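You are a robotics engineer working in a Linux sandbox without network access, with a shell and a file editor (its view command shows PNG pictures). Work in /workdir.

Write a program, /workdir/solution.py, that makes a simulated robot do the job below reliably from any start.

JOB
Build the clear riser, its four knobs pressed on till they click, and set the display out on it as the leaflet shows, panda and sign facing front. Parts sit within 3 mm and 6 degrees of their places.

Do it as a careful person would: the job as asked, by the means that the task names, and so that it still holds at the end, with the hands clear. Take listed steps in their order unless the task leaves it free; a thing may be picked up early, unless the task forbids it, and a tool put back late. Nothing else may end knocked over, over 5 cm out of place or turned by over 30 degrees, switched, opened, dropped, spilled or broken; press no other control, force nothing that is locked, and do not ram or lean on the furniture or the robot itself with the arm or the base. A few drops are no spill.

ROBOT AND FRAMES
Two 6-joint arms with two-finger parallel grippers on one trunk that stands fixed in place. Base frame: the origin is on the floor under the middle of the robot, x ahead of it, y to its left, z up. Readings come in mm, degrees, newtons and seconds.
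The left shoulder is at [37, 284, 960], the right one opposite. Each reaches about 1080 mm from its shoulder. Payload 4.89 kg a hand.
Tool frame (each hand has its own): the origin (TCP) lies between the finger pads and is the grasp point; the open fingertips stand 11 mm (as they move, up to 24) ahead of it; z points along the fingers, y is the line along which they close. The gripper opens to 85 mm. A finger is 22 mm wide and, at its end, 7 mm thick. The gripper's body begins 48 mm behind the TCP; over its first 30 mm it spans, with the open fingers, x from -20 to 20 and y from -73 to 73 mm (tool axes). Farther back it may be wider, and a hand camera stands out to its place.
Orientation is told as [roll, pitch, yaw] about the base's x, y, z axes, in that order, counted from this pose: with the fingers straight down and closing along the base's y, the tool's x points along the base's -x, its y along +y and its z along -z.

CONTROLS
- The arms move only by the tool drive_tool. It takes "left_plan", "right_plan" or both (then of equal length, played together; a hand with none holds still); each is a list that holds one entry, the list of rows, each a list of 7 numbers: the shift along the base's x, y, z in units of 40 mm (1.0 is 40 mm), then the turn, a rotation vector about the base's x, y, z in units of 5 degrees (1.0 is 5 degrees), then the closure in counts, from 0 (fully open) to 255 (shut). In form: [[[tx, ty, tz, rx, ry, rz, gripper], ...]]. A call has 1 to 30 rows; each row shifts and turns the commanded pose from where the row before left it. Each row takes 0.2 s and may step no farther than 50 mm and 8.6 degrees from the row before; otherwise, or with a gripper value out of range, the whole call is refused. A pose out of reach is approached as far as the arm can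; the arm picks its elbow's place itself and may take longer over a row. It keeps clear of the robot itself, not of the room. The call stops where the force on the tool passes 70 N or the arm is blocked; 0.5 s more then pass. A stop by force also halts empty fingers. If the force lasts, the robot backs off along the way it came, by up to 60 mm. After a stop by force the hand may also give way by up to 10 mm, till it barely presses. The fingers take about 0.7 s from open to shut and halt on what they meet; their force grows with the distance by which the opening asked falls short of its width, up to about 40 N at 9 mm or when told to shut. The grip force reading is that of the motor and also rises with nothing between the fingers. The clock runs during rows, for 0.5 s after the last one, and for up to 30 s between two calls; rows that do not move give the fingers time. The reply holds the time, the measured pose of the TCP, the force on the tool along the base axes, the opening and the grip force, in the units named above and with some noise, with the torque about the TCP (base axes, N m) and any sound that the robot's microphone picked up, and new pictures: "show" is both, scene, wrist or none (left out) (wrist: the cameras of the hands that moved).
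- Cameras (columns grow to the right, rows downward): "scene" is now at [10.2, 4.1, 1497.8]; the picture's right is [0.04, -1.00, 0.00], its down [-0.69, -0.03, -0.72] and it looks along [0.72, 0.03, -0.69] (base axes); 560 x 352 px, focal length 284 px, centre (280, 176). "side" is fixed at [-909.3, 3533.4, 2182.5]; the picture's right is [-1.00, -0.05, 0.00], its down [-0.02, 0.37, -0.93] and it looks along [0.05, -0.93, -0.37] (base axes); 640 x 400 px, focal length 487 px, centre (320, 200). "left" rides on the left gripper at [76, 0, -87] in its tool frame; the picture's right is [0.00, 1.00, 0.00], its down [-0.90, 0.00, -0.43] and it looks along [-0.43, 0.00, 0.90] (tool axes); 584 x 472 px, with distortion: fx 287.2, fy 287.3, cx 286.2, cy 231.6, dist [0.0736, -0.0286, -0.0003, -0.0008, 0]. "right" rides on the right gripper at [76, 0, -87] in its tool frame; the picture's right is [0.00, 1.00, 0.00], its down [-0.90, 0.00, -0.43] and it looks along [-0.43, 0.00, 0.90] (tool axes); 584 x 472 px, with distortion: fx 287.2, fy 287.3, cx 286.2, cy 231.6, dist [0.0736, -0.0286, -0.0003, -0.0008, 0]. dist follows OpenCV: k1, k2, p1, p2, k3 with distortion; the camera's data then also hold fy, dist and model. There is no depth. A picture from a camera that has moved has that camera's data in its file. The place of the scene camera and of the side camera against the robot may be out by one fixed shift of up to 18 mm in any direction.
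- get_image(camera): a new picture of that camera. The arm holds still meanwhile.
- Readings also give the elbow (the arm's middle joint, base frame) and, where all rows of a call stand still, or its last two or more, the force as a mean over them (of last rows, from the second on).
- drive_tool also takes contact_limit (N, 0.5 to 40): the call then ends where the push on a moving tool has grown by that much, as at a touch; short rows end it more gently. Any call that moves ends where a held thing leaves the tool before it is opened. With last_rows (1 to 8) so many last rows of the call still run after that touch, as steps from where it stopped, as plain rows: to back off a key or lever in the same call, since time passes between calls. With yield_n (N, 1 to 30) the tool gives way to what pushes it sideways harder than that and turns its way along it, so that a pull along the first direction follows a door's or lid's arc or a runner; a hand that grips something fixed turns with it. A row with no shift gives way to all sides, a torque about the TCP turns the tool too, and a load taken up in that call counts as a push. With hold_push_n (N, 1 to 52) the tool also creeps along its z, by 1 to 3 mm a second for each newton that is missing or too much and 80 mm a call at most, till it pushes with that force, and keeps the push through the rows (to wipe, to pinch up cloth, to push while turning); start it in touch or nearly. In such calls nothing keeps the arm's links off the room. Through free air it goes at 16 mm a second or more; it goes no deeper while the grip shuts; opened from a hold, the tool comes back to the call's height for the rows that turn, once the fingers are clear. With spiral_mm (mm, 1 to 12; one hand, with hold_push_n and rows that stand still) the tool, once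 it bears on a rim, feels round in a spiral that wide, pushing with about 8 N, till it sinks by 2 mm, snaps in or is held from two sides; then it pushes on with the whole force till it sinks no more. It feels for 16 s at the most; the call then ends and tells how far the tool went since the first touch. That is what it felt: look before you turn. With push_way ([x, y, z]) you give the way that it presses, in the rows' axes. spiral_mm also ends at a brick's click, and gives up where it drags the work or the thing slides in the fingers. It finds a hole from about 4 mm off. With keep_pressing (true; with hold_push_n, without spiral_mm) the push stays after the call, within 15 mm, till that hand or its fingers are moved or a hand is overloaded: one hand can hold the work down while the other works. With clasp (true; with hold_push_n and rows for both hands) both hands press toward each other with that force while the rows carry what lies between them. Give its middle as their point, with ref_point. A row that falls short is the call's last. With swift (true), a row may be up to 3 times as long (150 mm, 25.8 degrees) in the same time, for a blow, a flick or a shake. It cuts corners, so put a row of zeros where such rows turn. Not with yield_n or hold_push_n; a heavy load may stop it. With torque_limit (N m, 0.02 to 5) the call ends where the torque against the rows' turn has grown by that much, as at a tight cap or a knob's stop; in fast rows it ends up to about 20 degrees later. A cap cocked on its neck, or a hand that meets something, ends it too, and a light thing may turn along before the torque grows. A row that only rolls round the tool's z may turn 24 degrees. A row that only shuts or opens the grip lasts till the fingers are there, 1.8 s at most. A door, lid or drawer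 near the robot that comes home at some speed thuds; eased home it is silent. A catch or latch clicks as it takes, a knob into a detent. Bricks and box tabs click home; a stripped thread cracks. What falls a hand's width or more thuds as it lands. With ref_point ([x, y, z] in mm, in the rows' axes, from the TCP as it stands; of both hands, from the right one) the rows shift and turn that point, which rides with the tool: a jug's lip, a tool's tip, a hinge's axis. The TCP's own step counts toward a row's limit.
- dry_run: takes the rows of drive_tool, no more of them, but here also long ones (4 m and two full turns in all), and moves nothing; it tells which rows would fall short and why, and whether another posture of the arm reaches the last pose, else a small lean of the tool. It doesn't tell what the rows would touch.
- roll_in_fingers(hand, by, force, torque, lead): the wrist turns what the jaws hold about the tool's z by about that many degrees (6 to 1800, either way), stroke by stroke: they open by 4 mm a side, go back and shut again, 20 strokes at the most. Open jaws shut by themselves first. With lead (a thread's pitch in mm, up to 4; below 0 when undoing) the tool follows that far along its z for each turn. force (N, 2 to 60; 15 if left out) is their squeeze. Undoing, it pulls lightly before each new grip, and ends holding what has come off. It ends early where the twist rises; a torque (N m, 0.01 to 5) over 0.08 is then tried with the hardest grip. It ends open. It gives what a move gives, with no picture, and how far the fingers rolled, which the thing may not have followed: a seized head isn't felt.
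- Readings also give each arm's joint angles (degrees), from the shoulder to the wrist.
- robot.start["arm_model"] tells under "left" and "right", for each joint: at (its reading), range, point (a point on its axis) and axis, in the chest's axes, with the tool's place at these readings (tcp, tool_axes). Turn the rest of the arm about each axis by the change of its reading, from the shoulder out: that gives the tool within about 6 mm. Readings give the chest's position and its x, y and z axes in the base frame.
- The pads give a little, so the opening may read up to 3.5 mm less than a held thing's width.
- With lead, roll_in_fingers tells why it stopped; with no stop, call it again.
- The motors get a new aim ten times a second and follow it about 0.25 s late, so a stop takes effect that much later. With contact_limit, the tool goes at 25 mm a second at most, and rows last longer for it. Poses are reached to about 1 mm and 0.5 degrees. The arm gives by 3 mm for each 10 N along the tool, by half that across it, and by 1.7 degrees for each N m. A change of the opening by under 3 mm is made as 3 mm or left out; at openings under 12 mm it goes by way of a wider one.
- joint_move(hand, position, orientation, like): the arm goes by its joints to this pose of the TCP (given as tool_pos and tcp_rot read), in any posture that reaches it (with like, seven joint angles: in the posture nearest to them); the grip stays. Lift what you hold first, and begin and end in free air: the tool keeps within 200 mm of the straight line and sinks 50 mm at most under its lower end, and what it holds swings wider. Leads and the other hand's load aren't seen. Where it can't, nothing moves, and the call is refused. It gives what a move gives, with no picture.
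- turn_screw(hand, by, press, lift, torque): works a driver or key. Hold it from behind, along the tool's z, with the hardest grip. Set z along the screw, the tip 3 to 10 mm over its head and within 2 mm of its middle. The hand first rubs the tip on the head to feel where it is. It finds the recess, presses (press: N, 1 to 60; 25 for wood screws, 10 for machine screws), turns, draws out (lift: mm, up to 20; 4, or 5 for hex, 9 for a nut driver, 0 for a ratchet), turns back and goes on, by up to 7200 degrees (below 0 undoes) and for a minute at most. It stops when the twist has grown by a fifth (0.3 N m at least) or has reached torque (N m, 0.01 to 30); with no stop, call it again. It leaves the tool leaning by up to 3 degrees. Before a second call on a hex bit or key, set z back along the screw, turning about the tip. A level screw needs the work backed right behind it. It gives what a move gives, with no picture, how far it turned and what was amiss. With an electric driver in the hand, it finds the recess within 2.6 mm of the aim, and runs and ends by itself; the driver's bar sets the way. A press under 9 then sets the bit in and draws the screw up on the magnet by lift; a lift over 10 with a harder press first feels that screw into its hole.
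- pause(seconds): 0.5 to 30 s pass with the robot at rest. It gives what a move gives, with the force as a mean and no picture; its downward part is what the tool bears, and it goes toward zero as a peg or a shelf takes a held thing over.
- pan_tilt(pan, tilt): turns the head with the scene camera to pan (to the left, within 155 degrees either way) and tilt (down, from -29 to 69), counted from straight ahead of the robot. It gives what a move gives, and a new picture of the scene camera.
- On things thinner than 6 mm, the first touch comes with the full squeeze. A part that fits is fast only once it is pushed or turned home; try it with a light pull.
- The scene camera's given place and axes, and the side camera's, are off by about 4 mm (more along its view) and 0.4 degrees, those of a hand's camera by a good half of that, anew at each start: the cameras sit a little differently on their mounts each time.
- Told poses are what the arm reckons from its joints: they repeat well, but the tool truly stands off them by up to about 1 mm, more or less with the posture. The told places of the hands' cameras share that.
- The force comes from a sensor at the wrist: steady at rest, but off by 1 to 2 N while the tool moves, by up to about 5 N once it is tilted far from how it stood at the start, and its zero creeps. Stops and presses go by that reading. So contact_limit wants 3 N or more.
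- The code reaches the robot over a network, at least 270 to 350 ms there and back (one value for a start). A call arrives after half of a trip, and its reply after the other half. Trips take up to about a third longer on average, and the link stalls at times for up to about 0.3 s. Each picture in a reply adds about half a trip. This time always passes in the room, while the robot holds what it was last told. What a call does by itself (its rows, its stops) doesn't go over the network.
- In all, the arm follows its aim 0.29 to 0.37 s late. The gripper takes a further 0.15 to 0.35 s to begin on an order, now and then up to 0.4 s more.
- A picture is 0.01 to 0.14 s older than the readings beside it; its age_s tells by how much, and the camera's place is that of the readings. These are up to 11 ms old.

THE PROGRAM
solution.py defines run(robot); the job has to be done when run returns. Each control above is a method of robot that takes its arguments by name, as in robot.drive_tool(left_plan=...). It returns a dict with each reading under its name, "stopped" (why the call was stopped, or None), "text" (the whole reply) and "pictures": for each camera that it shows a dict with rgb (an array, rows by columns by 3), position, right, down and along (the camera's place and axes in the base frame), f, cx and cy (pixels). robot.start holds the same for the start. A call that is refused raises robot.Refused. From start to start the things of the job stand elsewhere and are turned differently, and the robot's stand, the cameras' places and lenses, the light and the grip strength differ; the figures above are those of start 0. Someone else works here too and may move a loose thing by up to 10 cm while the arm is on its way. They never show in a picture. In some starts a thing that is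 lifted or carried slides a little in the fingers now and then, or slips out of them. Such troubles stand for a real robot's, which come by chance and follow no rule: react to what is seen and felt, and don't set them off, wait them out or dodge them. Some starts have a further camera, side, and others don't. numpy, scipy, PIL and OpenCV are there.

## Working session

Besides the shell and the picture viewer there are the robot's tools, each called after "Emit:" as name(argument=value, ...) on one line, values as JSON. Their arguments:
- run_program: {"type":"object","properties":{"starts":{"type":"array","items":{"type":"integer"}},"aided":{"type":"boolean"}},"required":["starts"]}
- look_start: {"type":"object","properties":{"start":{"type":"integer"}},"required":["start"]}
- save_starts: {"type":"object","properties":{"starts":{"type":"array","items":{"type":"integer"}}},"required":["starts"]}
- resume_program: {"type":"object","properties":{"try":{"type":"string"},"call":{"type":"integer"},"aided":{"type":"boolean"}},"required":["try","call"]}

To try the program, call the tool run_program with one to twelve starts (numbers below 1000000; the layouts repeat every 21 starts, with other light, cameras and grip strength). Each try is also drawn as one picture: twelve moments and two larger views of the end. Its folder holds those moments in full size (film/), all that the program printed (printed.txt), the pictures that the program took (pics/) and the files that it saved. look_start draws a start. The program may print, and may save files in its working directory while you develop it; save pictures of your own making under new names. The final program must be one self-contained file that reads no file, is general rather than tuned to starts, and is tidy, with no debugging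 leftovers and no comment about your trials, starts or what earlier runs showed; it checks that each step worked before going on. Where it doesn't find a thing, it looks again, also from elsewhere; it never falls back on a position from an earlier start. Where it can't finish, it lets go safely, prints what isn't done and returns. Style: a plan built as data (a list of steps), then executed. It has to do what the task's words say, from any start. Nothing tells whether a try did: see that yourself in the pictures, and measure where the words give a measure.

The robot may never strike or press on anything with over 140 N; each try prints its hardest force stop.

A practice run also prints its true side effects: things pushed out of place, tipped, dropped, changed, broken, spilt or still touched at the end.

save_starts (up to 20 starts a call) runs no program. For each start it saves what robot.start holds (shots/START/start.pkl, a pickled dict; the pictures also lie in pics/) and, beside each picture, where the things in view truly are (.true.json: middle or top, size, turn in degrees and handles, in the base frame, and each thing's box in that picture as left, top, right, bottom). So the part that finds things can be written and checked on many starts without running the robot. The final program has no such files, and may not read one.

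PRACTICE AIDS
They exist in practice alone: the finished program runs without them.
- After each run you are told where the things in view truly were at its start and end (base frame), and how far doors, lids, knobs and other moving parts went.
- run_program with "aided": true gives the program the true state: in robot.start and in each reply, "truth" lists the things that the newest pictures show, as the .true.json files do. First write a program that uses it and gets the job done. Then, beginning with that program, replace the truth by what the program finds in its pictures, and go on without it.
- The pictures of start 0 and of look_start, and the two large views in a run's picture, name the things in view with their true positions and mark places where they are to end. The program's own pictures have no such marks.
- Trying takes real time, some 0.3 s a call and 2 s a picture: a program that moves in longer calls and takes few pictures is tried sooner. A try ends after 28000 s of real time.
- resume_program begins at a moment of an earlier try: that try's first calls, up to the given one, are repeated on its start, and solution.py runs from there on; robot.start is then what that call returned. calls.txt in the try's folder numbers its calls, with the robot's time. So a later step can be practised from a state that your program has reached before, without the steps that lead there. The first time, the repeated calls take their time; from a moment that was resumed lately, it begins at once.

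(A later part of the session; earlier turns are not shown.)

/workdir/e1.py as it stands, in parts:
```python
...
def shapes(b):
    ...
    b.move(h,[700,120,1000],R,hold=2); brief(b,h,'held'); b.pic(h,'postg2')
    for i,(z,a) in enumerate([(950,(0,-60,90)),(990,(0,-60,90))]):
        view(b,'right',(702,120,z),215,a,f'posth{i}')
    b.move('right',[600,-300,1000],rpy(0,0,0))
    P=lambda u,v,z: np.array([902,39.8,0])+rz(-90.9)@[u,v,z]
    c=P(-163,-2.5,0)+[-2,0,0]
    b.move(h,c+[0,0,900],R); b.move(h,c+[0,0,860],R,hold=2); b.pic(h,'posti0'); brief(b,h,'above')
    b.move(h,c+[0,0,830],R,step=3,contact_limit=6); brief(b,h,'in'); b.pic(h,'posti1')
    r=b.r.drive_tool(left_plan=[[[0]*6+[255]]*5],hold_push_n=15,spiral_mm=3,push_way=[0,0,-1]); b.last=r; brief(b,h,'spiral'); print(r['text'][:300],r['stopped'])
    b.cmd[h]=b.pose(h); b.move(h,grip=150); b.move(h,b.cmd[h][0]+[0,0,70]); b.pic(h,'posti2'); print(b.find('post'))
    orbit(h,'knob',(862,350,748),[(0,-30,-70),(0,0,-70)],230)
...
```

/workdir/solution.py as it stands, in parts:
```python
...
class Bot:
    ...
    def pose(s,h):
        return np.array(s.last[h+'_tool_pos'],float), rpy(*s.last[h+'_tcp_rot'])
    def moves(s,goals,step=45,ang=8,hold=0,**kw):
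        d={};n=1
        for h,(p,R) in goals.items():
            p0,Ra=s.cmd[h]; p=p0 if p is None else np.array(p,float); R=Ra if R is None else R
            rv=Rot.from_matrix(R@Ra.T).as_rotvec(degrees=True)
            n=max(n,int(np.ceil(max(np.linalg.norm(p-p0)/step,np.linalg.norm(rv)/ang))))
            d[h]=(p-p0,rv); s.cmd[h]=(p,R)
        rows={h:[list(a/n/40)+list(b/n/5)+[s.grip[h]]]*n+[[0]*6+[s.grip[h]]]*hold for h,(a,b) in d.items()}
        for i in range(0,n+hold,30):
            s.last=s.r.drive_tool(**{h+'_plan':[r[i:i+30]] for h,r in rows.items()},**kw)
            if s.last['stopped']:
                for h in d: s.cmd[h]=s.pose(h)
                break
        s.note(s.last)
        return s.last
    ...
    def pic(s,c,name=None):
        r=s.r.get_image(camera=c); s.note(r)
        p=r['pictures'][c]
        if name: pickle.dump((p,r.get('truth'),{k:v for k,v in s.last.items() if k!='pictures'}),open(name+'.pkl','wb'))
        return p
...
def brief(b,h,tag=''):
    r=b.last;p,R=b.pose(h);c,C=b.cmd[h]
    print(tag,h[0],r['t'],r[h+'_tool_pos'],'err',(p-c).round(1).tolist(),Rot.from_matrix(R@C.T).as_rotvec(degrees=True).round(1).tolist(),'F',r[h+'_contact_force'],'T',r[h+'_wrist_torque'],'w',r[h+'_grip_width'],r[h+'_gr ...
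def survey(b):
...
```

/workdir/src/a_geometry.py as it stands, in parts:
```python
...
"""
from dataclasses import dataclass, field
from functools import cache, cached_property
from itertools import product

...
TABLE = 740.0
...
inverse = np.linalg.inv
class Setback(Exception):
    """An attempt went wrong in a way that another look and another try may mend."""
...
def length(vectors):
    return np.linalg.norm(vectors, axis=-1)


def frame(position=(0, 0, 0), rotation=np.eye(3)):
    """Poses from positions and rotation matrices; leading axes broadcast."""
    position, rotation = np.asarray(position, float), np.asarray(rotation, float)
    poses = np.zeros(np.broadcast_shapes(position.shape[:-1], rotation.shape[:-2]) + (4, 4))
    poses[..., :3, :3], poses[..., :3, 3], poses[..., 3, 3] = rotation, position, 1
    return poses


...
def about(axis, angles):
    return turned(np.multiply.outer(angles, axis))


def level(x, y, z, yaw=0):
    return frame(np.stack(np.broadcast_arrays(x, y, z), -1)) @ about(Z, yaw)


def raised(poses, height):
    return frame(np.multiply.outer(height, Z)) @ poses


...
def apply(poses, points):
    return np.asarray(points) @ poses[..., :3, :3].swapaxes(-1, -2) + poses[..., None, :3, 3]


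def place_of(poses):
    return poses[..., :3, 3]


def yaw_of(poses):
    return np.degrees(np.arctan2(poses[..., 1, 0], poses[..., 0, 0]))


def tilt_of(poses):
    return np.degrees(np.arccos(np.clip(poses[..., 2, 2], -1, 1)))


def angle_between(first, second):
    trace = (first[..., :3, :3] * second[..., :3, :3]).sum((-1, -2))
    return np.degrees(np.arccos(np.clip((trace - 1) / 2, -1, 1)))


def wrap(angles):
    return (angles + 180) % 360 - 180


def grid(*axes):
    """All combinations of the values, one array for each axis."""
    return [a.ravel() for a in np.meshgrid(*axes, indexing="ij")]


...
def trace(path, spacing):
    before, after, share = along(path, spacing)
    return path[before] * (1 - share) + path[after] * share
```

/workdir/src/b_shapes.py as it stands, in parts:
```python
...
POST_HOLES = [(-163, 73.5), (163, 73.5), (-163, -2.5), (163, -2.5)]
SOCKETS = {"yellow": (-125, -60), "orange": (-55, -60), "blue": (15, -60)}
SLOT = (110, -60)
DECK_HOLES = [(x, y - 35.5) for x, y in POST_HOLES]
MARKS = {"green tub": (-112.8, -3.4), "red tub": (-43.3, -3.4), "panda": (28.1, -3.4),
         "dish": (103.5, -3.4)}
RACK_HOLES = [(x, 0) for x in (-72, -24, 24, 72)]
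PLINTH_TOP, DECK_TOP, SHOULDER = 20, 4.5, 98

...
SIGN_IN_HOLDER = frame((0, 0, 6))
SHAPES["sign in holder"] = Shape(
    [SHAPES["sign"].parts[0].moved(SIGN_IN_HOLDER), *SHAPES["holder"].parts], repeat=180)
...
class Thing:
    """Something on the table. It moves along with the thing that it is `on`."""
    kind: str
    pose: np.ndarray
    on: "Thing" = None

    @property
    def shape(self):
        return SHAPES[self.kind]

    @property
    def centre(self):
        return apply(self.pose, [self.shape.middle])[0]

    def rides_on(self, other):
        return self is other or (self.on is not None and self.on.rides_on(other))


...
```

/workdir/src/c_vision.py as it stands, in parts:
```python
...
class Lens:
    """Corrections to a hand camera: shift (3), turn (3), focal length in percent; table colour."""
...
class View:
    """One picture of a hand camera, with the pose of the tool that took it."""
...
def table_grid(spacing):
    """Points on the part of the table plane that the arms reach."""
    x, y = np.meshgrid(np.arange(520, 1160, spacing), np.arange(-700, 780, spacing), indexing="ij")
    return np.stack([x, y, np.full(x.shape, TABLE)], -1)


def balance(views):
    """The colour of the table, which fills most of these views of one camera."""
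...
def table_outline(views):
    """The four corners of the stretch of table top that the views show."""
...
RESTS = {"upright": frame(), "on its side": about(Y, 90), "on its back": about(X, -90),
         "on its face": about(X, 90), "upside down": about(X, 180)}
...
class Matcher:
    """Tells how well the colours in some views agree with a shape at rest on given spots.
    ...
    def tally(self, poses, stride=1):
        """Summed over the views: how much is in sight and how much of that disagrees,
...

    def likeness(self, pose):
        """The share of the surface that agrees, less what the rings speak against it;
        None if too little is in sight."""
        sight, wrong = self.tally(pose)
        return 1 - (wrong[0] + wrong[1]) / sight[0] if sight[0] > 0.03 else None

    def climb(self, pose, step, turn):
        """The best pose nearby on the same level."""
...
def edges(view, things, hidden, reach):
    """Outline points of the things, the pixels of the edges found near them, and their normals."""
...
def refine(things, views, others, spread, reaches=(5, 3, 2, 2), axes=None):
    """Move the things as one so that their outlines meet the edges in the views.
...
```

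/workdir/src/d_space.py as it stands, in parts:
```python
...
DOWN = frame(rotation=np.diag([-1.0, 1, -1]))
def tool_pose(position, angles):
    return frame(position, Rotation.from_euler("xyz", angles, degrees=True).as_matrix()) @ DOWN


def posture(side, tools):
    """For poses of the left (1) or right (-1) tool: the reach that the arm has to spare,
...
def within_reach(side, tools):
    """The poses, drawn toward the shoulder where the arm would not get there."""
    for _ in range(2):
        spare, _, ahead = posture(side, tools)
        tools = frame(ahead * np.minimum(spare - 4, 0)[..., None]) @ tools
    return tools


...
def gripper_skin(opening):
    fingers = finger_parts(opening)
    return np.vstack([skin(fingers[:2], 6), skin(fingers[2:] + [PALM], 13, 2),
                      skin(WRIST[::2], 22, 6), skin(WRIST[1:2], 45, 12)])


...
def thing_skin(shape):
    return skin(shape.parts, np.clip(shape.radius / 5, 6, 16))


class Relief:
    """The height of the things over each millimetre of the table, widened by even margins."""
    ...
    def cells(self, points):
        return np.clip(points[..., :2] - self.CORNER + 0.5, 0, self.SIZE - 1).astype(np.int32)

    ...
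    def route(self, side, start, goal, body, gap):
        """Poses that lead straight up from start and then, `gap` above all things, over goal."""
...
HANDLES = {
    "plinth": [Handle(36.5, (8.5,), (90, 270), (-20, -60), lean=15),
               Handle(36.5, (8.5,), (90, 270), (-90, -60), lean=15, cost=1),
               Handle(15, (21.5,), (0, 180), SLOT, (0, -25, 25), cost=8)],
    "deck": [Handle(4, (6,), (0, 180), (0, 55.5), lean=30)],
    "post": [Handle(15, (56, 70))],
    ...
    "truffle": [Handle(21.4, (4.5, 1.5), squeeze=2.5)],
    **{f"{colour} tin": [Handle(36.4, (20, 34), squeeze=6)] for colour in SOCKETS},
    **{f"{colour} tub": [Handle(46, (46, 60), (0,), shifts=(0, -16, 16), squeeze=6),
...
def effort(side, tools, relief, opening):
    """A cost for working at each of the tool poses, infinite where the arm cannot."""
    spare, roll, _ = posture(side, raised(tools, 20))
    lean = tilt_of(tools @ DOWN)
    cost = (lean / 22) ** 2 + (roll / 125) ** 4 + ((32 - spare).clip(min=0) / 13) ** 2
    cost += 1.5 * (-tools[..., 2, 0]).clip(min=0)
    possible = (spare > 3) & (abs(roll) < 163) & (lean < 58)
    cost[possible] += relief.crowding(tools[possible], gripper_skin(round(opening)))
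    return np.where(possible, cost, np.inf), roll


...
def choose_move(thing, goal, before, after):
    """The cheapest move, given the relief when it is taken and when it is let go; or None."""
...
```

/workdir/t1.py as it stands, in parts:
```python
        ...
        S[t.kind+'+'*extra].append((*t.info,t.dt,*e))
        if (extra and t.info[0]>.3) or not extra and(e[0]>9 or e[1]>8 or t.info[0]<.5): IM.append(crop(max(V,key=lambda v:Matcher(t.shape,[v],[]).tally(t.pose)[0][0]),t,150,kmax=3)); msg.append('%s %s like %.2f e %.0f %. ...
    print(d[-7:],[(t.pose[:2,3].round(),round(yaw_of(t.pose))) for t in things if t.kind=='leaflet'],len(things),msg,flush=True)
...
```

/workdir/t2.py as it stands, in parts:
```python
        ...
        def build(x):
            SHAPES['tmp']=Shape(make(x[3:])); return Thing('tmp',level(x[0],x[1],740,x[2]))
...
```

```bash
cd /workdir && cat > src/e_hands.py <<'EOF'

# --------------------------------------------------------------------------------------- hands

class Hand:
    """One arm with its gripper and its camera."""

    def __init__(self, robot, name, side):
        self.robot, self.name, self.side = robot, name, side
        self.lens, self.counts, self.clicked = Lens(), 0, False
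        self.held, self.grasp = None, None
        self.note(robot.start)

    def note(self, reply):
        self.tool = tool_pose(reply[f"{self.name}_tool_pos"], reply[f"{self.name}_tcp_rot"])
        self.opening = reply[f"{self.name}_grip_width"]
        self.force = np.array(reply[f"{self.name}_contact_force"])
        self.clicked |= "click" in reply["text"]
        if self.held:
            self.held.pose = self.tool @ inverse(self.grasp)

    def play(self, rows, **options):
        """Play rows of six numbers; returns why the robot stopped short, or None."""
        for first in range(0, len(rows), 30):
            plan = [[[*map(float, row), self.counts] for row in rows[first:first + 30]]]
            reply = self.robot.drive_tool(**{f"{self.name}_plan": plan}, **options)
            self.note(reply)
            if self.held and (self.opening < 1.5 or "left the tool" in (reply["stopped"] or "")):
                thing, self.held = self.held, None
                thing.lost = True
                raise Setback(f"the {thing.kind} slipped out of the fingers")
            if reply["stopped"]:
                return reply["stopped"]
        return None

    def rows(self, poses, strides):
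        """The rows that lead through the poses, each leg in strides of at most so many mm."""
        rows, last = [], self.tool
        for pose, stride in zip(poses, np.broadcast_to(strides, len(poses))):
            shift = place_of(pose) - place_of(last)
            turn = Rotation.from_matrix(pose[:3, :3] @ last[:3, :3].T).as_rotvec(degrees=True)
            count = int(np.ceil(max(length(shift) / stride, length(turn) / min(8, stride), 1)))
            rows += [np.r_[shift / 40, turn / 5] / count] * count
            last = pose
        return rows

    def go(self, poses, stride=30):
        """Move through free air."""
        stopped = self.play(self.rows(poses, stride) + [np.zeros(6)])
        if stopped:
            raise Setback(f"the {self.name} arm was stopped: {stopped}")

    def lower(self, goal, gently, limit=4):
        """Go down to the goal, the last `gently` mm slowly, or till the tool meets something.
        Returns how far above the goal it then stands."""
        above = raised(goal, np.clip(self.tool[2, 3] - goal[2, 3], 0, gently))
        self.play(self.rows([above, goal], (5, 1.5)), contact_limit=limit)
        return self.tool[2, 3] - goal[2, 3]

    def press(self, force, seconds=1.0, **options):
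        """Push straight down with this force."""
        self.play([np.zeros(6)] * round(seconds / 0.2), hold_push_n=force, push_way=[0, 0, -1],
                  **options)

    def aim_fingers(self, opening):
        """Set the opening that the next rows will ask for."""
        self.counts = int(np.clip(round((85.3 - opening) / 0.335), 0, 255))

    def move_fingers(self, opening):
        self.aim_fingers(opening)
        self.play([np.zeros(6)] * 4)

    def look(self):
        picture = self.robot.get_image(camera=self.name)["pictures"][self.name]
        return View(picture, self.lens, self.tool, self.opening)


def vantage(point, distance, angles):
    """The tool pose at these angles from which the hand's camera looks at the point."""
    return tool_pose(point, angles) @ frame(np.array([0.43, 0, -0.9]) * distance - (76, 0, -87))
EOF
cat > src/f_scene.py <<'EOF'

# ----------------------------------------------------------------------------- what stands where

INVENTORY = ["plinth", "rack", "leaflet", "deck", "red tub", "green tub", "yellow tin",
             "orange tin", "blue tin", "sign in holder", "panda", "dish",
             *["truffle"] * 3, *["knob"] * 4]
FLOORS = {"plinth": PLINTH_TOP, "deck": DECK_TOP, "dish": DISH_FLOOR}


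class Scene:
    """What is known of the table and the things on it."""

    def __init__(self, corners):
        self.sides = ConvexHull(corners).equations
        self.things = []

    def all(self, kind):
        return [thing for thing in self.things if thing.kind == kind]

    def one(self, kind):
        return self.all(kind)[0]

    def riders(self, base):
        """The thing itself and, after it, everything that stands on it."""
        return [base] + [thing for thing in self.things
                         if thing is not base and thing.rides_on(base)]

    def without(self, *things):
        return [thing for thing in self.things if thing not in things and not thing.lost]

    def inland(self, points):
        """How far the points lie inside the table's edges."""
        return -(points[..., :2] @ self.sides[:, :2].T + self.sides[:, 2]).max(-1)

    def shift(self, thing, pose):
        change = pose @ inverse(thing.pose)
        for rider in self.riders(thing):
            rider.pose = change @ rider.pose

    def sharpen(self, thing, views):
        """Refine the pose of a resting thing by its edges."""
        group = self.riders(thing)
        turn = 6 if thing.shape.repeat > 15 or thing.rest != "upright" else 0
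        return refine(group, views, self.without(*group), [4, 4, 0, 0, 0, turn],
                      axes=frame(thing.centre))

    def confirm(self, thing, views):
        """Whether the views show the thing about where it should be; if so, update its pose."""
        matcher = Matcher(thing.shape, views, self.without(thing), thing.rest)
        turn = 0 if thing.shape.repeat == 15 and thing.rest == "upright" else 4
        spot = matcher.climb(thing.pose @ inverse(matcher.rest), 3, turn)
        if matcher.likeness(spot) < 0.4:
            return False
        self.shift(thing, spot @ matcher.rest)
        self.sharpen(thing, views)
        return True

    def ground(self, thing, step):
        """A grid of the spots on which the thing could lie, and what is under each."""
        spots = table_grid(step)
        under = np.full(spots.shape[:2], None)
        for base in self.without(*self.riders(thing)):
            if base.kind in FLOORS and base.shape.radius > thing.shape.radius:
                top = base.pose[2, 3] + FLOORS[base.kind]
                local = apply(inverse(base.pose), spots)
                over = (abs(local[..., :2]) < base.shape.points.max(0)[:2]).all(-1)
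                over &= spots[..., 2] < top
                spots[over, 2], under[over] = top, base
        return spots, under

    def discover(self, thing, views, rests=("upright",), within=np.inf):
        """Search the views for the thing, up to a distance from where it was last seen."""
        step = 5 if thing.kind == "deck" else float(np.clip(thing.shape.radius / 5, 4, 16))
        spots, under = self.ground(thing, step)
        allowed = (self.inland(spots) > 0) & (length(spots[..., :2] - thing.pose[:2, 3]) < within)
        found = []
        for rest in rests:
            matcher = Matcher(thing.shape, views, self.without(*self.riders(thing)), rest)
            spot = matcher.search(spots, allowed, step)
            if spot is not None and self.inland(place_of(spot)) > 0 \
                    and matcher.likeness(spot, 0.1) > 0.42:
                found.append((matcher.likeness(spot), rest, spot, matcher.rest))
        if not found:
            return False
        _, thing.rest, spot, resting = max(found, key=lambda entry: entry[0])
        self.shift(thing, spot @ resting)
        thing.on, thing.lost = under.flat[length(spots - place_of(spot)).argmin()], False
        self.sharpen(thing, views)
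        return True

    def free_spots(self, thing, near, reserved=()):
        """Well spread spots on the table with room for the thing, the nearest first."""
        relief = Relief(self.without(thing) + list(reserved))
        room = cv2.distanceTransform((relief.heights[0] <= TABLE).astype(np.uint8), cv2.DIST_L2, 3)
        spots = table_grid(10).reshape(-1, 3)
        room = room[tuple(relief.cells(spots).T)] - length(thing.shape.points[:, :2]).max()
        tools = frame(spots + 70 * Z) @ DOWN
        reached = np.maximum(posture(1, tools)[0], posture(-1, tools)[0]) > 15
        cost = length(spots[:, :2] - near[:2]) - 4 * room.clip(max=60)
        cost[(room < 22) | (self.inland(spots) < 55) | ~reached] = np.inf
        while np.isfinite(cost).any():
            spot = spots[cost.argmin()]
            yield spot
            cost[length(spots - spot) < 70] = np.inf

    def in_the_way(self, thing, paths, margin):
        """For each path of a sliding thing, which of the other things it comes too near."""
        others = self.without(*self.riders(thing))
        limit = thing.shape.points.max(0)[:2] + margin
        hits = []
        for other in others:
            points = apply(other.pose, thing_skin(other.shape)[:, :3])
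            points = points[points[:, 2] < TABLE + 70] * (1, 1, 0)
            edge = trace(points[ConvexHull(points[:, :2]).vertices], 12)
            hits.append((abs(apply(inverse(paths), edge)[..., :2]) < limit).all(-1).any((-1, -2)))
        return others, np.transpose(hits)
EOF
cat > src/g_job.py <<'EOF'

# ------------------------------------------------------------------------------------- the job

OVERVIEW = {1: [(620, 480, 0), (830, 420, -8), (700, 150, -3)],
            -1: [(720, -450, -3), (830, -200, -8), (620, -80, 0)]}
CALIBRATION = [(260, -70, 0), (185, -70, 8), (185, 20, -8), (260, 70, 0), (185, 110, 0),
               (200, 140, -12)]
RIMS = {"post": 13, "sign": 12, "deck": 15, "knob": 10.5,
        **{f"{colour} tin": 14 for colour in SOCKETS}}


class Failure(Exception):
    """The job cannot go on."""


class Job:
    """The robot's skills, and what it knows."""

    def __init__(self, robot):
        self.hands = {1: Hand(robot, "left", 1), -1: Hand(robot, "right", -1)}
        self.scene, self.move, self.goal = None, None, None

    # ---- moving about

    def travel(self, hand, goal, gap=25):
        """Bring the hand, with what it holds, over the goal and clear of everything."""
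        body = gripper_skin(round(max(hand.opening, 85.3 - 0.335 * hand.counts)))
        if hand.held:
            load = thing_skin(hand.held.shape)
            body = np.vstack([body, np.c_[apply(inverse(hand.grasp), load[:, :3]), load[:, 3]]])
        relief = Relief(self.scene.without(hand.held) if self.scene else [])
        path = relief.route(hand.side, hand.tool, goal, body, gap)
        hand.go(path if hand.held else path[:2] + path[3::2] + path[-1:], 28 if hand.held else 49)

    def park(self, hand):
        rest = tool_pose((540, 520 * hand.side, 1060), (0, 0, 0))
        if length(place_of(hand.tool) - place_of(rest)) > 10:
            self.travel(hand, rest)

    def use(self, side):
        """The hand of this side, once the other one is out of its way."""
        self.park(self.hands[-side])
        return self.hands[side]

    def view_from(self, hand, pose):
        self.travel(hand, pose)
        hand.aim_fingers(85)
        return hand.look()

    def overview(self, side):
        hand = self.use(side)
        return [self.view_from(hand, tool_pose((x, y, 1080), (0, pitch, 0)))
                for x, y, pitch in OVERVIEW[side]]

    # ---- finding things

    def survey(self):
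        views = []
        for side, hand in self.hands.items():
            views += self.overview(side)
            hand.lens.grey = balance(views[-3:])
        scene = self.scene = Scene(table_outline(views))
        for kind in INVENTORY:
            thing = Thing(kind, frame(), lost=True)
            scene.things.append(thing)
            scene.discover(thing, views)
        for thing in scene.things:
            if thing.lost:
                self.search(thing)
        rack, holder = scene.one("rack"), scene.one("sign in holder")
        scene.things += [Thing("post", rack.pose @ level(x, y, 5), rack) for x, y in RACK_HOLES]
        front = 0 if holder.pose[0, 1] > 0 else 180
        scene.things.append(Thing("sign", holder.pose @ level(0, 0, 6, front), holder))

    def search(self, thing):
        """Look for a lost thing: first around where it was, then all over the table."""
        rests = RESTS if thing.kind in TUMBLERS else ["upright"]
        last = thing.centre * (1, 1, 0) + TABLE * Z
        if self.scene.inland(last) > -50:
            hand = self.use(1 if last[1] > 0 else -1)
            views = [self.view_from(hand, vantage(last, 330, (0, -5, yaw))) for yaw in (-50, 50)]
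            if self.scene.discover(thing, views, rests, within=200):
                return
        if not self.scene.discover(thing, self.overview(1) + self.overview(-1), rests):
            raise Setback(f"the {thing.kind} is not to be seen")

    def see(self, thing, view):
        """Update the pose of a thing that should be in the view."""
        if thing.on and thing.on.kind in ("rack", "sign in holder"):
            thing = thing.on
        if not self.scene.confirm(thing, [view]):
            thing.lost = True
            raise Setback(f"the {thing.kind} is not where it was")

    def calibrate(self):
        deck, views = self.scene.one("deck"), []
        for side in (-1, 1):
            hand = self.use(side)
            target = deck.centre * (1, 1, 0) + TABLE * Z + 30 * side * Y
            for distance, yaw, pitch in CALIBRATION:
                pose = vantage(target, distance, (0, pitch, -side * yaw))
                views.append(self.view_from(hand, pose))
                self.see(deck, views[-1])
        if calibrate(deck, views, self.scene.without(deck)) > 0.5:
            raise Setback("the pictures of the deck disagree")

    # ---- taking, carrying and setting down

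    def plan(self, thing, goal):
        others = self.scene.without(thing)
        before = Relief(others if thing.kind == "plinth" else others + [thing])
        return choose_move(thing, goal, before, Relief(others))

    def take(self, thing, move):
        hand = self.use(move.side)
        hand.aim_fingers(move.opening)
        planned = thing.pose
        self.travel(hand, planned @ move.grasp)
        self.see(thing, hand.look())
        if length(place_of(thing.pose) - place_of(planned)) > 12 \
                or angle_between(thing.pose, planned) > 12:
            raise Setback(f"the {thing.kind} has moved")
        grip = thing.pose @ move.grasp
        hand.go([within_reach(hand.side, raised(grip, hand.tool[2, 3] - grip[2, 3]))])
        if hand.lower(grip, 0, limit=6) > 2.5:
            raise Setback(f"the fingers met something above the {thing.kind}")
        hand.move_fingers(move.handle.width - move.handle.squeeze)
        if abs(hand.opening - move.handle.width) > 3.5:
            hand.move_fingers(move.opening)
            raise Setback(f"the fingers did not close on the {thing.kind} as they should")
        miss = inverse(grip) @ hand.tool
        hand.held, hand.grasp = thing, move.grasp @ frame(place_of(miss) * (1, 0, 1))
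        if thing.kind == "sign" and thing.on:
            thing.on.kind = thing.on.kind.replace("sign in ", "")
        thing.on = None
        return hand

    def see_held(self, hand, view):
        """Find how the thing has slid in the fingers."""
        thing, others = hand.held, self.scene.without(hand.held)
        closing = hand.tool[:3, 1]
        axes = frame(place_of(hand.tool), np.c_[np.cross(closing, Z), closing, Z])
        refine([thing], [view], others, [1, 1, 4, 0, 3, 0], axes=axes)
        hand.grasp = inverse(thing.pose) @ hand.tool

    def release(self, hand, base):
        thing, hand.held = hand.held, None
        thing.on = base
        hand.move_fingers(hand.opening + 7.5)
        self.travel(hand, hand.tool)

    def set_down(self, hand, base, place):
        """Bring the held thing to a place, given in the base's frame or without one."""
        thing = hand.held
        rim = RIMS.get(thing.kind, 0) if base else 0

        def goal():
            return base.pose @ place if base else place

        self.travel(hand, goal() @ hand.grasp, 15)
        view = hand.look()
        if base:
            self.see(base, view)
        self.see_held(hand, view)
        seat = goal() @ hand.grasp
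        hand.go([raised(seat, max(hand.tool[2, 3] - seat[2, 3], rim + 8))])
        short = hand.lower(raised(seat, -2), rim + 7) - 2
        if rim and short > 3:
            hand.press(10, spiral_mm=5)
            short = hand.tool[2, 3] - seat[2, 3]
        if thing.kind == "knob" and base:
            hand.press(30, 2)
        elif short > 4:
            raise Setback(f"the {thing.kind} does not go down into its place")
        self.release(hand, base)
        thing.pose, thing.rest = goal(), "upright"
        view = hand.look()
        if base:
            self.see(base, view)
        if thing.kind != "post":
            self.see(thing, view)

    def transfer(self, thing, base, place, reserved=()):
        """Move the thing to its place if that can be done at once, else to a spot on the way."""
        hand = next((hand for hand in self.hands.values() if hand.held is thing), None)
        if hand is None:
            move = self.plan(thing, base.pose @ place)
            if move is None:
                base, (move, place) = None, self.relay(thing, base.pose @ place)
            self.goal = base, place @ move.spin
            hand = self.take(thing, move)
        self.set_down(hand, *self.goal)

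    def relay(self, thing, goal, reserved=()):
        """A move to a free spot, from which the thing can be brought to the goal if one is set."""
        near = thing.centre if goal is None else place_of(goal)
        for spot in islice(self.scene.free_spots(thing, near, reserved), 12):
            pose = level(*spot, -90)
            move = self.plan(thing, pose)
            if move and (goal is None or self.plan(replace(thing, pose=pose), goal)):
                return move, pose
        raise Failure(f"no way to take the {thing.kind}")

    # ---- making room

    def slide(self, thing, goals, costs):
        """Drag the thing over the table to the cheapest goal, or clear one thing from its way."""
        share = np.linspace(0, 1, 25)
        index, bulge_x, bulge_y = grid(range(len(goals)), (0, -40, 40), (0, -50, 50, -100, 100))
        places = np.linspace(place_of(thing.pose), place_of(goals[index]), 25, axis=1)
        places += np.c_[bulge_x, bulge_y, 0 * index][:, None] * np.sin(np.pi * share)[:, None]
        yaws = yaw_of(thing.pose) + np.outer(wrap(yaw_of(goals[index]) - yaw_of(thing.pose)), share)
        paths = frame(places) @ about(Z, yaws)
        others, blocked = self.scene.in_the_way(thing, paths[:, 2:], 7)
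        movable = np.array([other.kind in PORTABLE and other.on is None for other in others])
        cost = costs[index] + np.hypot(bulge_x, bulge_y) / 60 + blocked @ np.where(movable, 3, 100)
        cost += 0.7 * self.scene.in_the_way(thing, paths[:, -1:], 25)[1].sum(1)
        best = cost.argmin()
        path, blockers = paths[best], list(compress(others, blocked[best] & movable))
        if (blocked[best] & ~movable).any():
            raise Failure(f"there is no room to slide the {thing.kind}")
        if blockers:
            move, place = self.relay(blockers[0], None, [Thing(thing.kind, p) for p in path[::3]])
            self.set_down(self.take(blockers[0], move), None, place @ move.spin)
            return
        move = self.plan(thing, path[-1])
        if move is None:
            raise Failure(f"no way to take the {thing.kind}")
        hand = self.take(thing, move)
        drift = place_of(thing.pose) - place_of(path[0])
        hand.go(frame(np.outer(1 - share, drift))[1:] @ path[1:] @ hand.grasp, 12)
        self.release(hand, None)
        self.see(thing, self.view_from(hand, raised(hand.tool, 70)))

    def park_deck(self):
        deck = self.scene.one("deck")
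        while True:
            yaw = -90 if deck.pose[0, 1] > 0 else 90
            spare = self.scene.inland(place_of(deck.pose) * X) - (30 if yaw < 0 else 42)
            if abs(spare) < 6 and abs(yaw_of(deck.pose) - yaw) < 2.5:
                return
            sideways = np.arange(-60, 61, 20)
            self.slide(deck, level(deck.pose[0, 3] - spare, deck.pose[1, 3] + sideways, TABLE, yaw),
                       abs(sideways) / 40)

    def draw_plinth(self):
        plinth, deck = self.scene.one("plinth"), self.scene.one("deck")
        x = deck.pose[0, 3] + (182 if deck.pose[0, 1] > 0 else 165)
        ys = np.arange(-60, 141, 10)
        while True:
            self.slide(plinth, level(x, ys, TABLE, -90), ((ys - 55) / 55) ** 2)
            if abs(plinth.pose[0, 3] - x) < 10 and abs(yaw_of(plinth.pose) + 90) < 5:
                return

    # ---- the display

    def seated(self, thing, base, place):
        miss = inverse(base.pose @ place) @ thing.pose
        repeat = thing.shape.repeat
        turn = abs((yaw_of(miss) + repeat / 2) % repeat - repeat / 2) if repeat > 15 else 0
        return thing.on is base and length(place_of(miss)) < 2 and max(turn, tilt_of(miss)) < 4

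    def put(self, kind, base, place):
        base, place = self.scene.one(base), level(*place)
        while not any(self.seated(thing, base, place) for thing in self.scene.all(kind)):
            free = [thing for thing in self.scene.all(kind) if not thing.placed]
            thing = min(free, key=lambda thing: length(thing.centre - place_of(base.pose @ place)))
            self.transfer(thing, base, place)
        for thing in self.scene.all(kind):
            thing.placed |= self.seated(thing, base, place)

    def finish(self):
        for hand in self.hands.values():
            self.park(hand)

    def attempt(self, step):
        for _ in range(8):
            try:
                for thing in self.scene.things if self.scene else []:
                    if thing.lost:
                        self.search(thing)
                return step.action(self, *step.details)
            except Setback as setback:
                print(f"{step.title}: {setback}; trying again")
        raise Failure("too many attempts")


@dataclass(frozen=True)
class Step:
    title: str
    action: object
    details: tuple = ()


def put(title, kind, base, at, height):
    return Step(title, Job.put, (kind, base, (*at, height)))


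PLAN = [
    Step("find the parts", Job.survey),
    Step("calibrate the hand cameras", Job.calibrate),
    Step("slide the deck to the table's edge", Job.park_deck),
    Step("draw the plinth within reach", Job.draw_plinth),
    *[put(f"stand post {n} in the plinth", "post", "plinth", at, 7)
      for n, at in enumerate(POST_HOLES, 1)],
    put("stand the sign in its slot", "sign", "plinth", SLOT, PLINTH_TOP),
    *[put(f"set the {colour} tin in its socket", f"{colour} tin", "plinth", at, 6)
      for colour, at in SOCKETS.items()],
    put("lay the deck on the posts", "deck", "plinth", (0, 35.5), 7 + SHOULDER),
    *[put(f"press on knob {n}", "knob", "plinth", at, 7 + SHOULDER + DECK_TOP)
      for n, at in enumerate(POST_HOLES, 1)],
    *[put(f"set the {kind} on its mark", kind, "deck", MARKS[kind], DECK_TOP)
      for kind in ("green tub", "red tub", "dish", "panda")],
    *[put(f"lay truffle {n} in the dish", "truffle", "dish", (0, y), DISH_FLOOR)
      for n, y in enumerate((29, 0, -29), 1)],
    Step("move the hands clear", Job.finish),
]


def run(robot):
    job = Job(robot)
    for index, step in enumerate(PLAN):
        try:
            job.attempt(step)
        except Failure as failure:
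            print(f"Stopped: {failure}. Not done:", "; ".join(step.title for step in PLAN[index:]))
            return
    print("The riser is built and the display is set out.")
EOF
python - <<'EOF'
import re
def sub(f,a,b,n=1):
    s=open(f).read(); assert a in s,(f,a); open(f,'w').write(s.replace(a,b,n))
sub('src/a_geometry.py','from dataclasses import dataclass, field','from dataclasses import dataclass, field, replace')
sub('src/a_geometry.py','from itertools import product','from itertools import compress, islice, product')
sub('src/b_shapes.py','PLINTH_TOP, DECK_TOP, SHOULDER = 20, 4.5, 98','PLINTH_TOP, DECK_TOP, DISH_FLOOR, SHOULDER = 20, 4.5, 3, 98')
sub('src/b_shapes.py','''    on: "Thing" = None
''','''    on: "Thing" = None
    rest: str = "upright"
    lost: bool = False
    placed: bool = False
''')
sub('src/c_vision.py','''    def likeness(self, pose):
        """The share of the surface that agrees, less what the rings speak against it;
        None if too little is in sight."""
        sight, wrong = self.tally(pose)
        return 1 - (wrong[0] + wrong[1]) / sight[0] if sight[0] > 0.03 else None''','''    def likeness(self, pose, least=0.01):
        """The share of the surface that agrees, less what the rings speak against it;
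        0 if too little is in sight."""
        sight, wrong = self.tally(pose)
        return 1 - (wrong[0] + wrong[1]) / sight[0] if sight[0] > least else 0''')
sub('src/d_space.py','((32 - spare).clip(min=0) / 13) ** 2','((25 - spare).clip(min=0) / 10) ** 2')
sub('src/d_space.py','(0, 55.5), lean=30)','(0, 55.5), lean=10)')
sub('src/f_scene.py','FLOORS =','TUMBLERS = ["knob", "truffle"]\nPORTABLE = set(HANDLES) - {"plinth", "deck"}\nFLOORS =')
EOF
cat > dev.py <<'EOF'


# ======================= development hook (not part of the final program)
import pickle as _pk, time as _time, traceback as _tb, builtins as _bi, os as _os
np.set_printoptions(precision=1, suppress=True, linewidth=220)
_LOG = open('log.txt', 'w'); _S = dict(n=0, t=0, pic=0, job=None, truth=[], hist=[])
def _log(*a): _bi.print('%6.1f' % _S['t'], *a, file=_LOG, flush=True)
def print(*a): _log('PRINT', *a); _bi.print(*a)
_NAMES = {'sign in holder': 'sign', 'holder': 'holder', 'rack': 'block'}
def _err(thing):
    c = [o for o in _S['truth'] if _NAMES.get(thing.kind, thing.kind).split()[-1] in o['name']]
    if thing.kind == 'post': c = [o for o in c if 'block' not in o['name']]
    if not c: return 'no truth'
    m = apply(thing.pose, [thing.shape.middle if thing.kind != 'sign in holder' else (0, 0, 36)])[0]
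    o = min(c, key=lambda o: length(o['centre'] - m)); r = thing.shape.repeat
    return 'err %s yaw %.1f tilt %.1f/%s' % (m - o['centre'], ((yaw_of(thing.pose) - o['yaw'] + r / 2) % r - r / 2) * (r > 15), tilt_of(thing.pose), o.get('tilt'))
class _Spy:
    def __init__(s, r): s.r = r; s.start = r.start
    def __getattr__(s, name):
        def call(**kw):
            _S['n'] += 1
            rep = getattr(s.r, name)(**kw)
            _S['t'] = rep.get('t', _S['t'])
            if name == 'get_image': _S['truth'] = rep.get('truth') or []
            elif name == 'drive_tool':
                h = 'left' if 'left_plan' in kw else 'right'; rows = np.array(kw[h + '_plan'][0])
                extra = [l for l in rep['text'].split('\n') if not l.startswith(('t:', 'left', 'right', 'chest', 'head'))]
                _log('  #%d' % _S['n'], h[0], len(rows), 'd', rows[:, :3].sum(0) * 40, 'g', int(rows[0, 6]), {k: v for k, v in kw.items() if 'plan' not in k and k != 'push_way'} or '',
                     '->', rep[h + '_tool_pos'], 'F', rep[h + '_contact_force'], 'w', rep[h + '_grip_width'], rep[h + '_grasp_force'], ' | '.join(extra)[:260])
            return rep
        return call
def _wrap(cls, name, after=None, before=None):
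    f = getattr(cls, name)
    def g(*a, **k):
        t0 = _time.process_time()
        if before: before(*a, **k)
        r = f(*a, **k)
        if after: after(r, _time.process_time() - t0, *a, **k)
        return r
    setattr(cls, name, g)
def _state():
    j = _S['job']
    return [(t.kind, t.pose, j.scene.things.index(t.on) if t.on else None, t.rest, t.lost, t.placed) for t in j.scene.things] if j.scene else []
def _looked(v, dt, hand):
    import sys
    _S['pic'] += 1; j = _S['job']; fr = sys._getframe(2); tag = fr.f_code.co_name
    if tag == 'view_from': tag = fr.f_back.f_code.co_name.strip('<>')
    name = 'p%03d_%s_%s' % (_S['pic'], tag, hand.name[0]); _log('  look', name)
    p = dict(v.picture); p['rgb'] = cv2.imencode('.png', p['rgb'])[1]
    _pk.dump(dict(picture=p, tool=hand.tool, opening=hand.opening, error=hand.lens.error, grey=hand.lens.grey, truth=_S['truth'], things=_state(), step=_S.get('step'), call=_S['n'],
                  sides=j.scene.sides if j.scene else None, held=j.scene.things.index(hand.held) if hand.held else None, grasp=hand.grasp), open(name + '.pkl', 'wb'))
_wrap(Hand, 'look', _looked)
_wrap(Matcher, 'likeness', lambda r, dt, m, *a: _S.update(like=r))
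_wrap(Scene, 'sharpen', lambda r, dt, *a: _S.update(n_edges=r))
_wrap(Scene, 'confirm', lambda r, dt, s, t, v: _log('  confirm', t.kind, r, 'like %.2f' % _S['like'], 'n', _S.get('n_edges'), place_of(t.pose), '%.1f' % yaw_of(t.pose), _err(t), '%.1fs' % dt))
_wrap(Scene, 'discover', lambda r, dt, s, t, *a, **k: _log('  discover', t.kind, r, t.rest, 'like %.2f' % _S.get('like', 0), place_of(t.pose), '%.1f' % yaw_of(t.pose), _err(t) if len(a) > 1 else '', '%.1fs' % dt))
_wrap(Job, 'see_held', lambda r, dt, j, h, v: _log('  held after', _err(h.held), 'change', place_of(h.held.pose) - place_of(_S['p0']), '%.1f deg' % angle_between(h.held.pose, _S['p0'])),
      lambda j, h, v: (_S.update(p0=h.held.pose), _log('  held before', h.held.kind, _err(h.held))))
def _planned(m, dt, j, t, goal):
    f = lambda T: 'lean %.0f roll %.0f spare %.0f' % (tilt_of(T @ DOWN), posture(m.side, T)[1], posture(m.side, T)[0])
    _log('  plan', t.kind, place_of(t.pose), '->', place_of(goal), '%s c%.1f w%.0f o%.0f | %s | %s' % ('LR'[m.side < 0], m.cost, m.handle.width, m.opening, f(t.pose @ m.grasp), f(goal @ m.spin @ m.grasp)) if m else None, '%.1fs' % dt)
_wrap(Job, 'plan', _planned)
_wrap(Job, 'attempt', None, lambda j, s: (_S.update(job=j, step=s.title), _log('STEP', s.title, 'call', _S['n'])))
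_calibrate = calibrate
def calibrate(*a):
    r = _calibrate(*a); _log('  calibrated %.2f' % r, [np.round(h.lens.error, 2).tolist() for h in _S['job'].hands.values()]); return r
_run = run
def run(robot):
    try: _run(_Spy(robot))
    except Exception: _log(_tb.format_exc()); _bi.print(_tb.format_exc()[-900:])
    _log('END cpu %.0f' % _time.process_time(), 'calls', _S['n'], 'pics', _S['pic'])
    _pk.dump(_state(), open('end.pkl', 'wb'))
EOF
cat > build.sh <<'EOF'
#!/bin/bash
# build.sh [dev]: join src/*.py into solution.py
cd /workdir
python - "$@" <<'PY'
import glob,sys
s='\n'.join(open(f).read() for f in sorted(glob.glob('src/[a-z]_*.py')))
for a in sys.argv[1:]: s+=open(a+'.py').read()
open('solution.py','w').write(s); compile(s,'solution.py','exec'); print(s.count('\n'),'lines')
PY
EOF
chmod +x build.sh; ./build.sh dev; python -m pyflakes solution.py 2>&1 | head
```

```text
1535 lines
python3.13: No module named pyflakes
```

```bash
cd /workdir && sed -i "s/            _S\['n'\] += 1/            _S['n'] += 1\n            if _S['n'] > 900: raise RuntimeError('call budget')/" dev.py && ./build.sh dev
```

```text
1536 lines
```

Emit:
run_program(starts=[1], aided=true)

```text
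start 1: the program ran to its end; ended at 338 s after 137 calls; force stops 0; side effects: none; picture: runs/008_start1/film.png
truly, at the start (base frame, mm): riser plinth middle [876.0, 27.0, 756.0], turned -90.0 degrees; riser post middle [939.0, 475.0, 801.0], turned -90.0 degrees; riser post middle [939.0, 427.0, 801.0], turned -90.0 degrees; riser post middle [938.0, 379.0, 801.0], turned -90.0 degrees; riser post middle [938.0, 331.0, 801.0], turned -90.0 degrees; clear riser deck middle [689.0, 26.0, 755.0], turned -93.0 degrees; small cocoa tub middle [920.0, -256.0, 784.0], turned -78.0 degrees; small cocoa tub middle [816.0, -359.0, 784.0], turned 62.0 degrees; panda ornament middle [674.0, -206.0, 780.0], turned -101.0 degrees; oblong sweet dish middle [816.0, -251.0, 750.0], turned -90.0 degrees; foil truffle middle [627.0, -301.0, 750.0], turned -73.0 degrees; foil truffle middle [983.0, -298.0, 750.0], turned -39.0 degrees; foil truffle middle [723.0, -460.0, 750.0], turned -142.0 degrees; roast sample tin middle [747.0, 532.0, 771.0], turned -28.0 degrees; roast sample tin middle [765.0, 286.0, 771.0], turned 31.0 degrees; roast sample tin middle [848.0, 566.0, 771.0], turned 125.0 degrees
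truly, at the end (base frame, mm): riser plinth middle [804.0, 39.0, 756.0], turned -90.0 degrees; riser post middle [762.0, 65.0, 767.0], turned -151.0 degrees; riser post middle [877.0, 202.0, 803.0], turned -106.0 degrees; clear riser deck middle [619.0, 45.0, 755.0], turned -90.0 degrees; small cocoa tub middle [920.0, -256.0, 784.0], turned -78.0 degrees; small cocoa tub middle [816.0, -359.0, 784.0], turned 62.0 degrees; panda ornament middle [674.0, -206.0, 780.0], turned -101.0 degrees; oblong sweet dish middle [816.0, -251.0, 750.0], turned -90.0 degrees; foil truffle middle [627.0, -301.0, 750.0], turned -73.0 degrees; foil truffle middle [983.0, -298.0, 750.0], turned -39.0 degrees; foil truffle middle [723.0, -460.0, 750.0], turned -142.0 degrees; roast sample tin middle [747.0, 532.0, 771.0], turned -28.0 degrees; roast sample tin middle [765.0, 286.0, 771.0], turned 31.0 degrees; roast sample tin middle [848.0, 566.0, 771.0], turned 125.0 degrees; cocoa sign middle [695.0, -305.0, 776.0], turned -98.0 degrees; sign rest middle [695.0, -305.0, 749.0], turned -98.0 degrees
stand post 2 in the plinth: the post slipped out of the fingers; trying again
stand post 2 in the plinth: the post has moved; trying again
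stand post 2 in the plinth: the plinth is not where it was; trying again
stand post 2 in the plinth: the plinth is not where it was; trying again
stand post 2 in the plinth: the plinth is not where it was; trying again
stand post 2 in the plinth: the plinth is not where it was; trying again
stand post 2 in the plinth: the plinth is not where it was; trying again
stand post 2 in the plinth: the plinth is not where it was; trying again
Stopped: too many attempts. Not done: stand post 2 in the plinth; stand post 3 in the plinth; stand post 4 in the plinth; stand the sign in its slot; set the yellow tin in its socket; set the orange tin in its socket; set the blue tin in its socket; lay the deck on the posts; press on knob 1; press on knob 2; press on knob 3; press on knob 4; set the green tub on its mark; set the red tub on its mark; set the dish on its mark; set the panda on its mark; lay truffle 1 in the dish; lay truffle 2 in the dish; lay truffle 3 in the dish; move the hands clear
```

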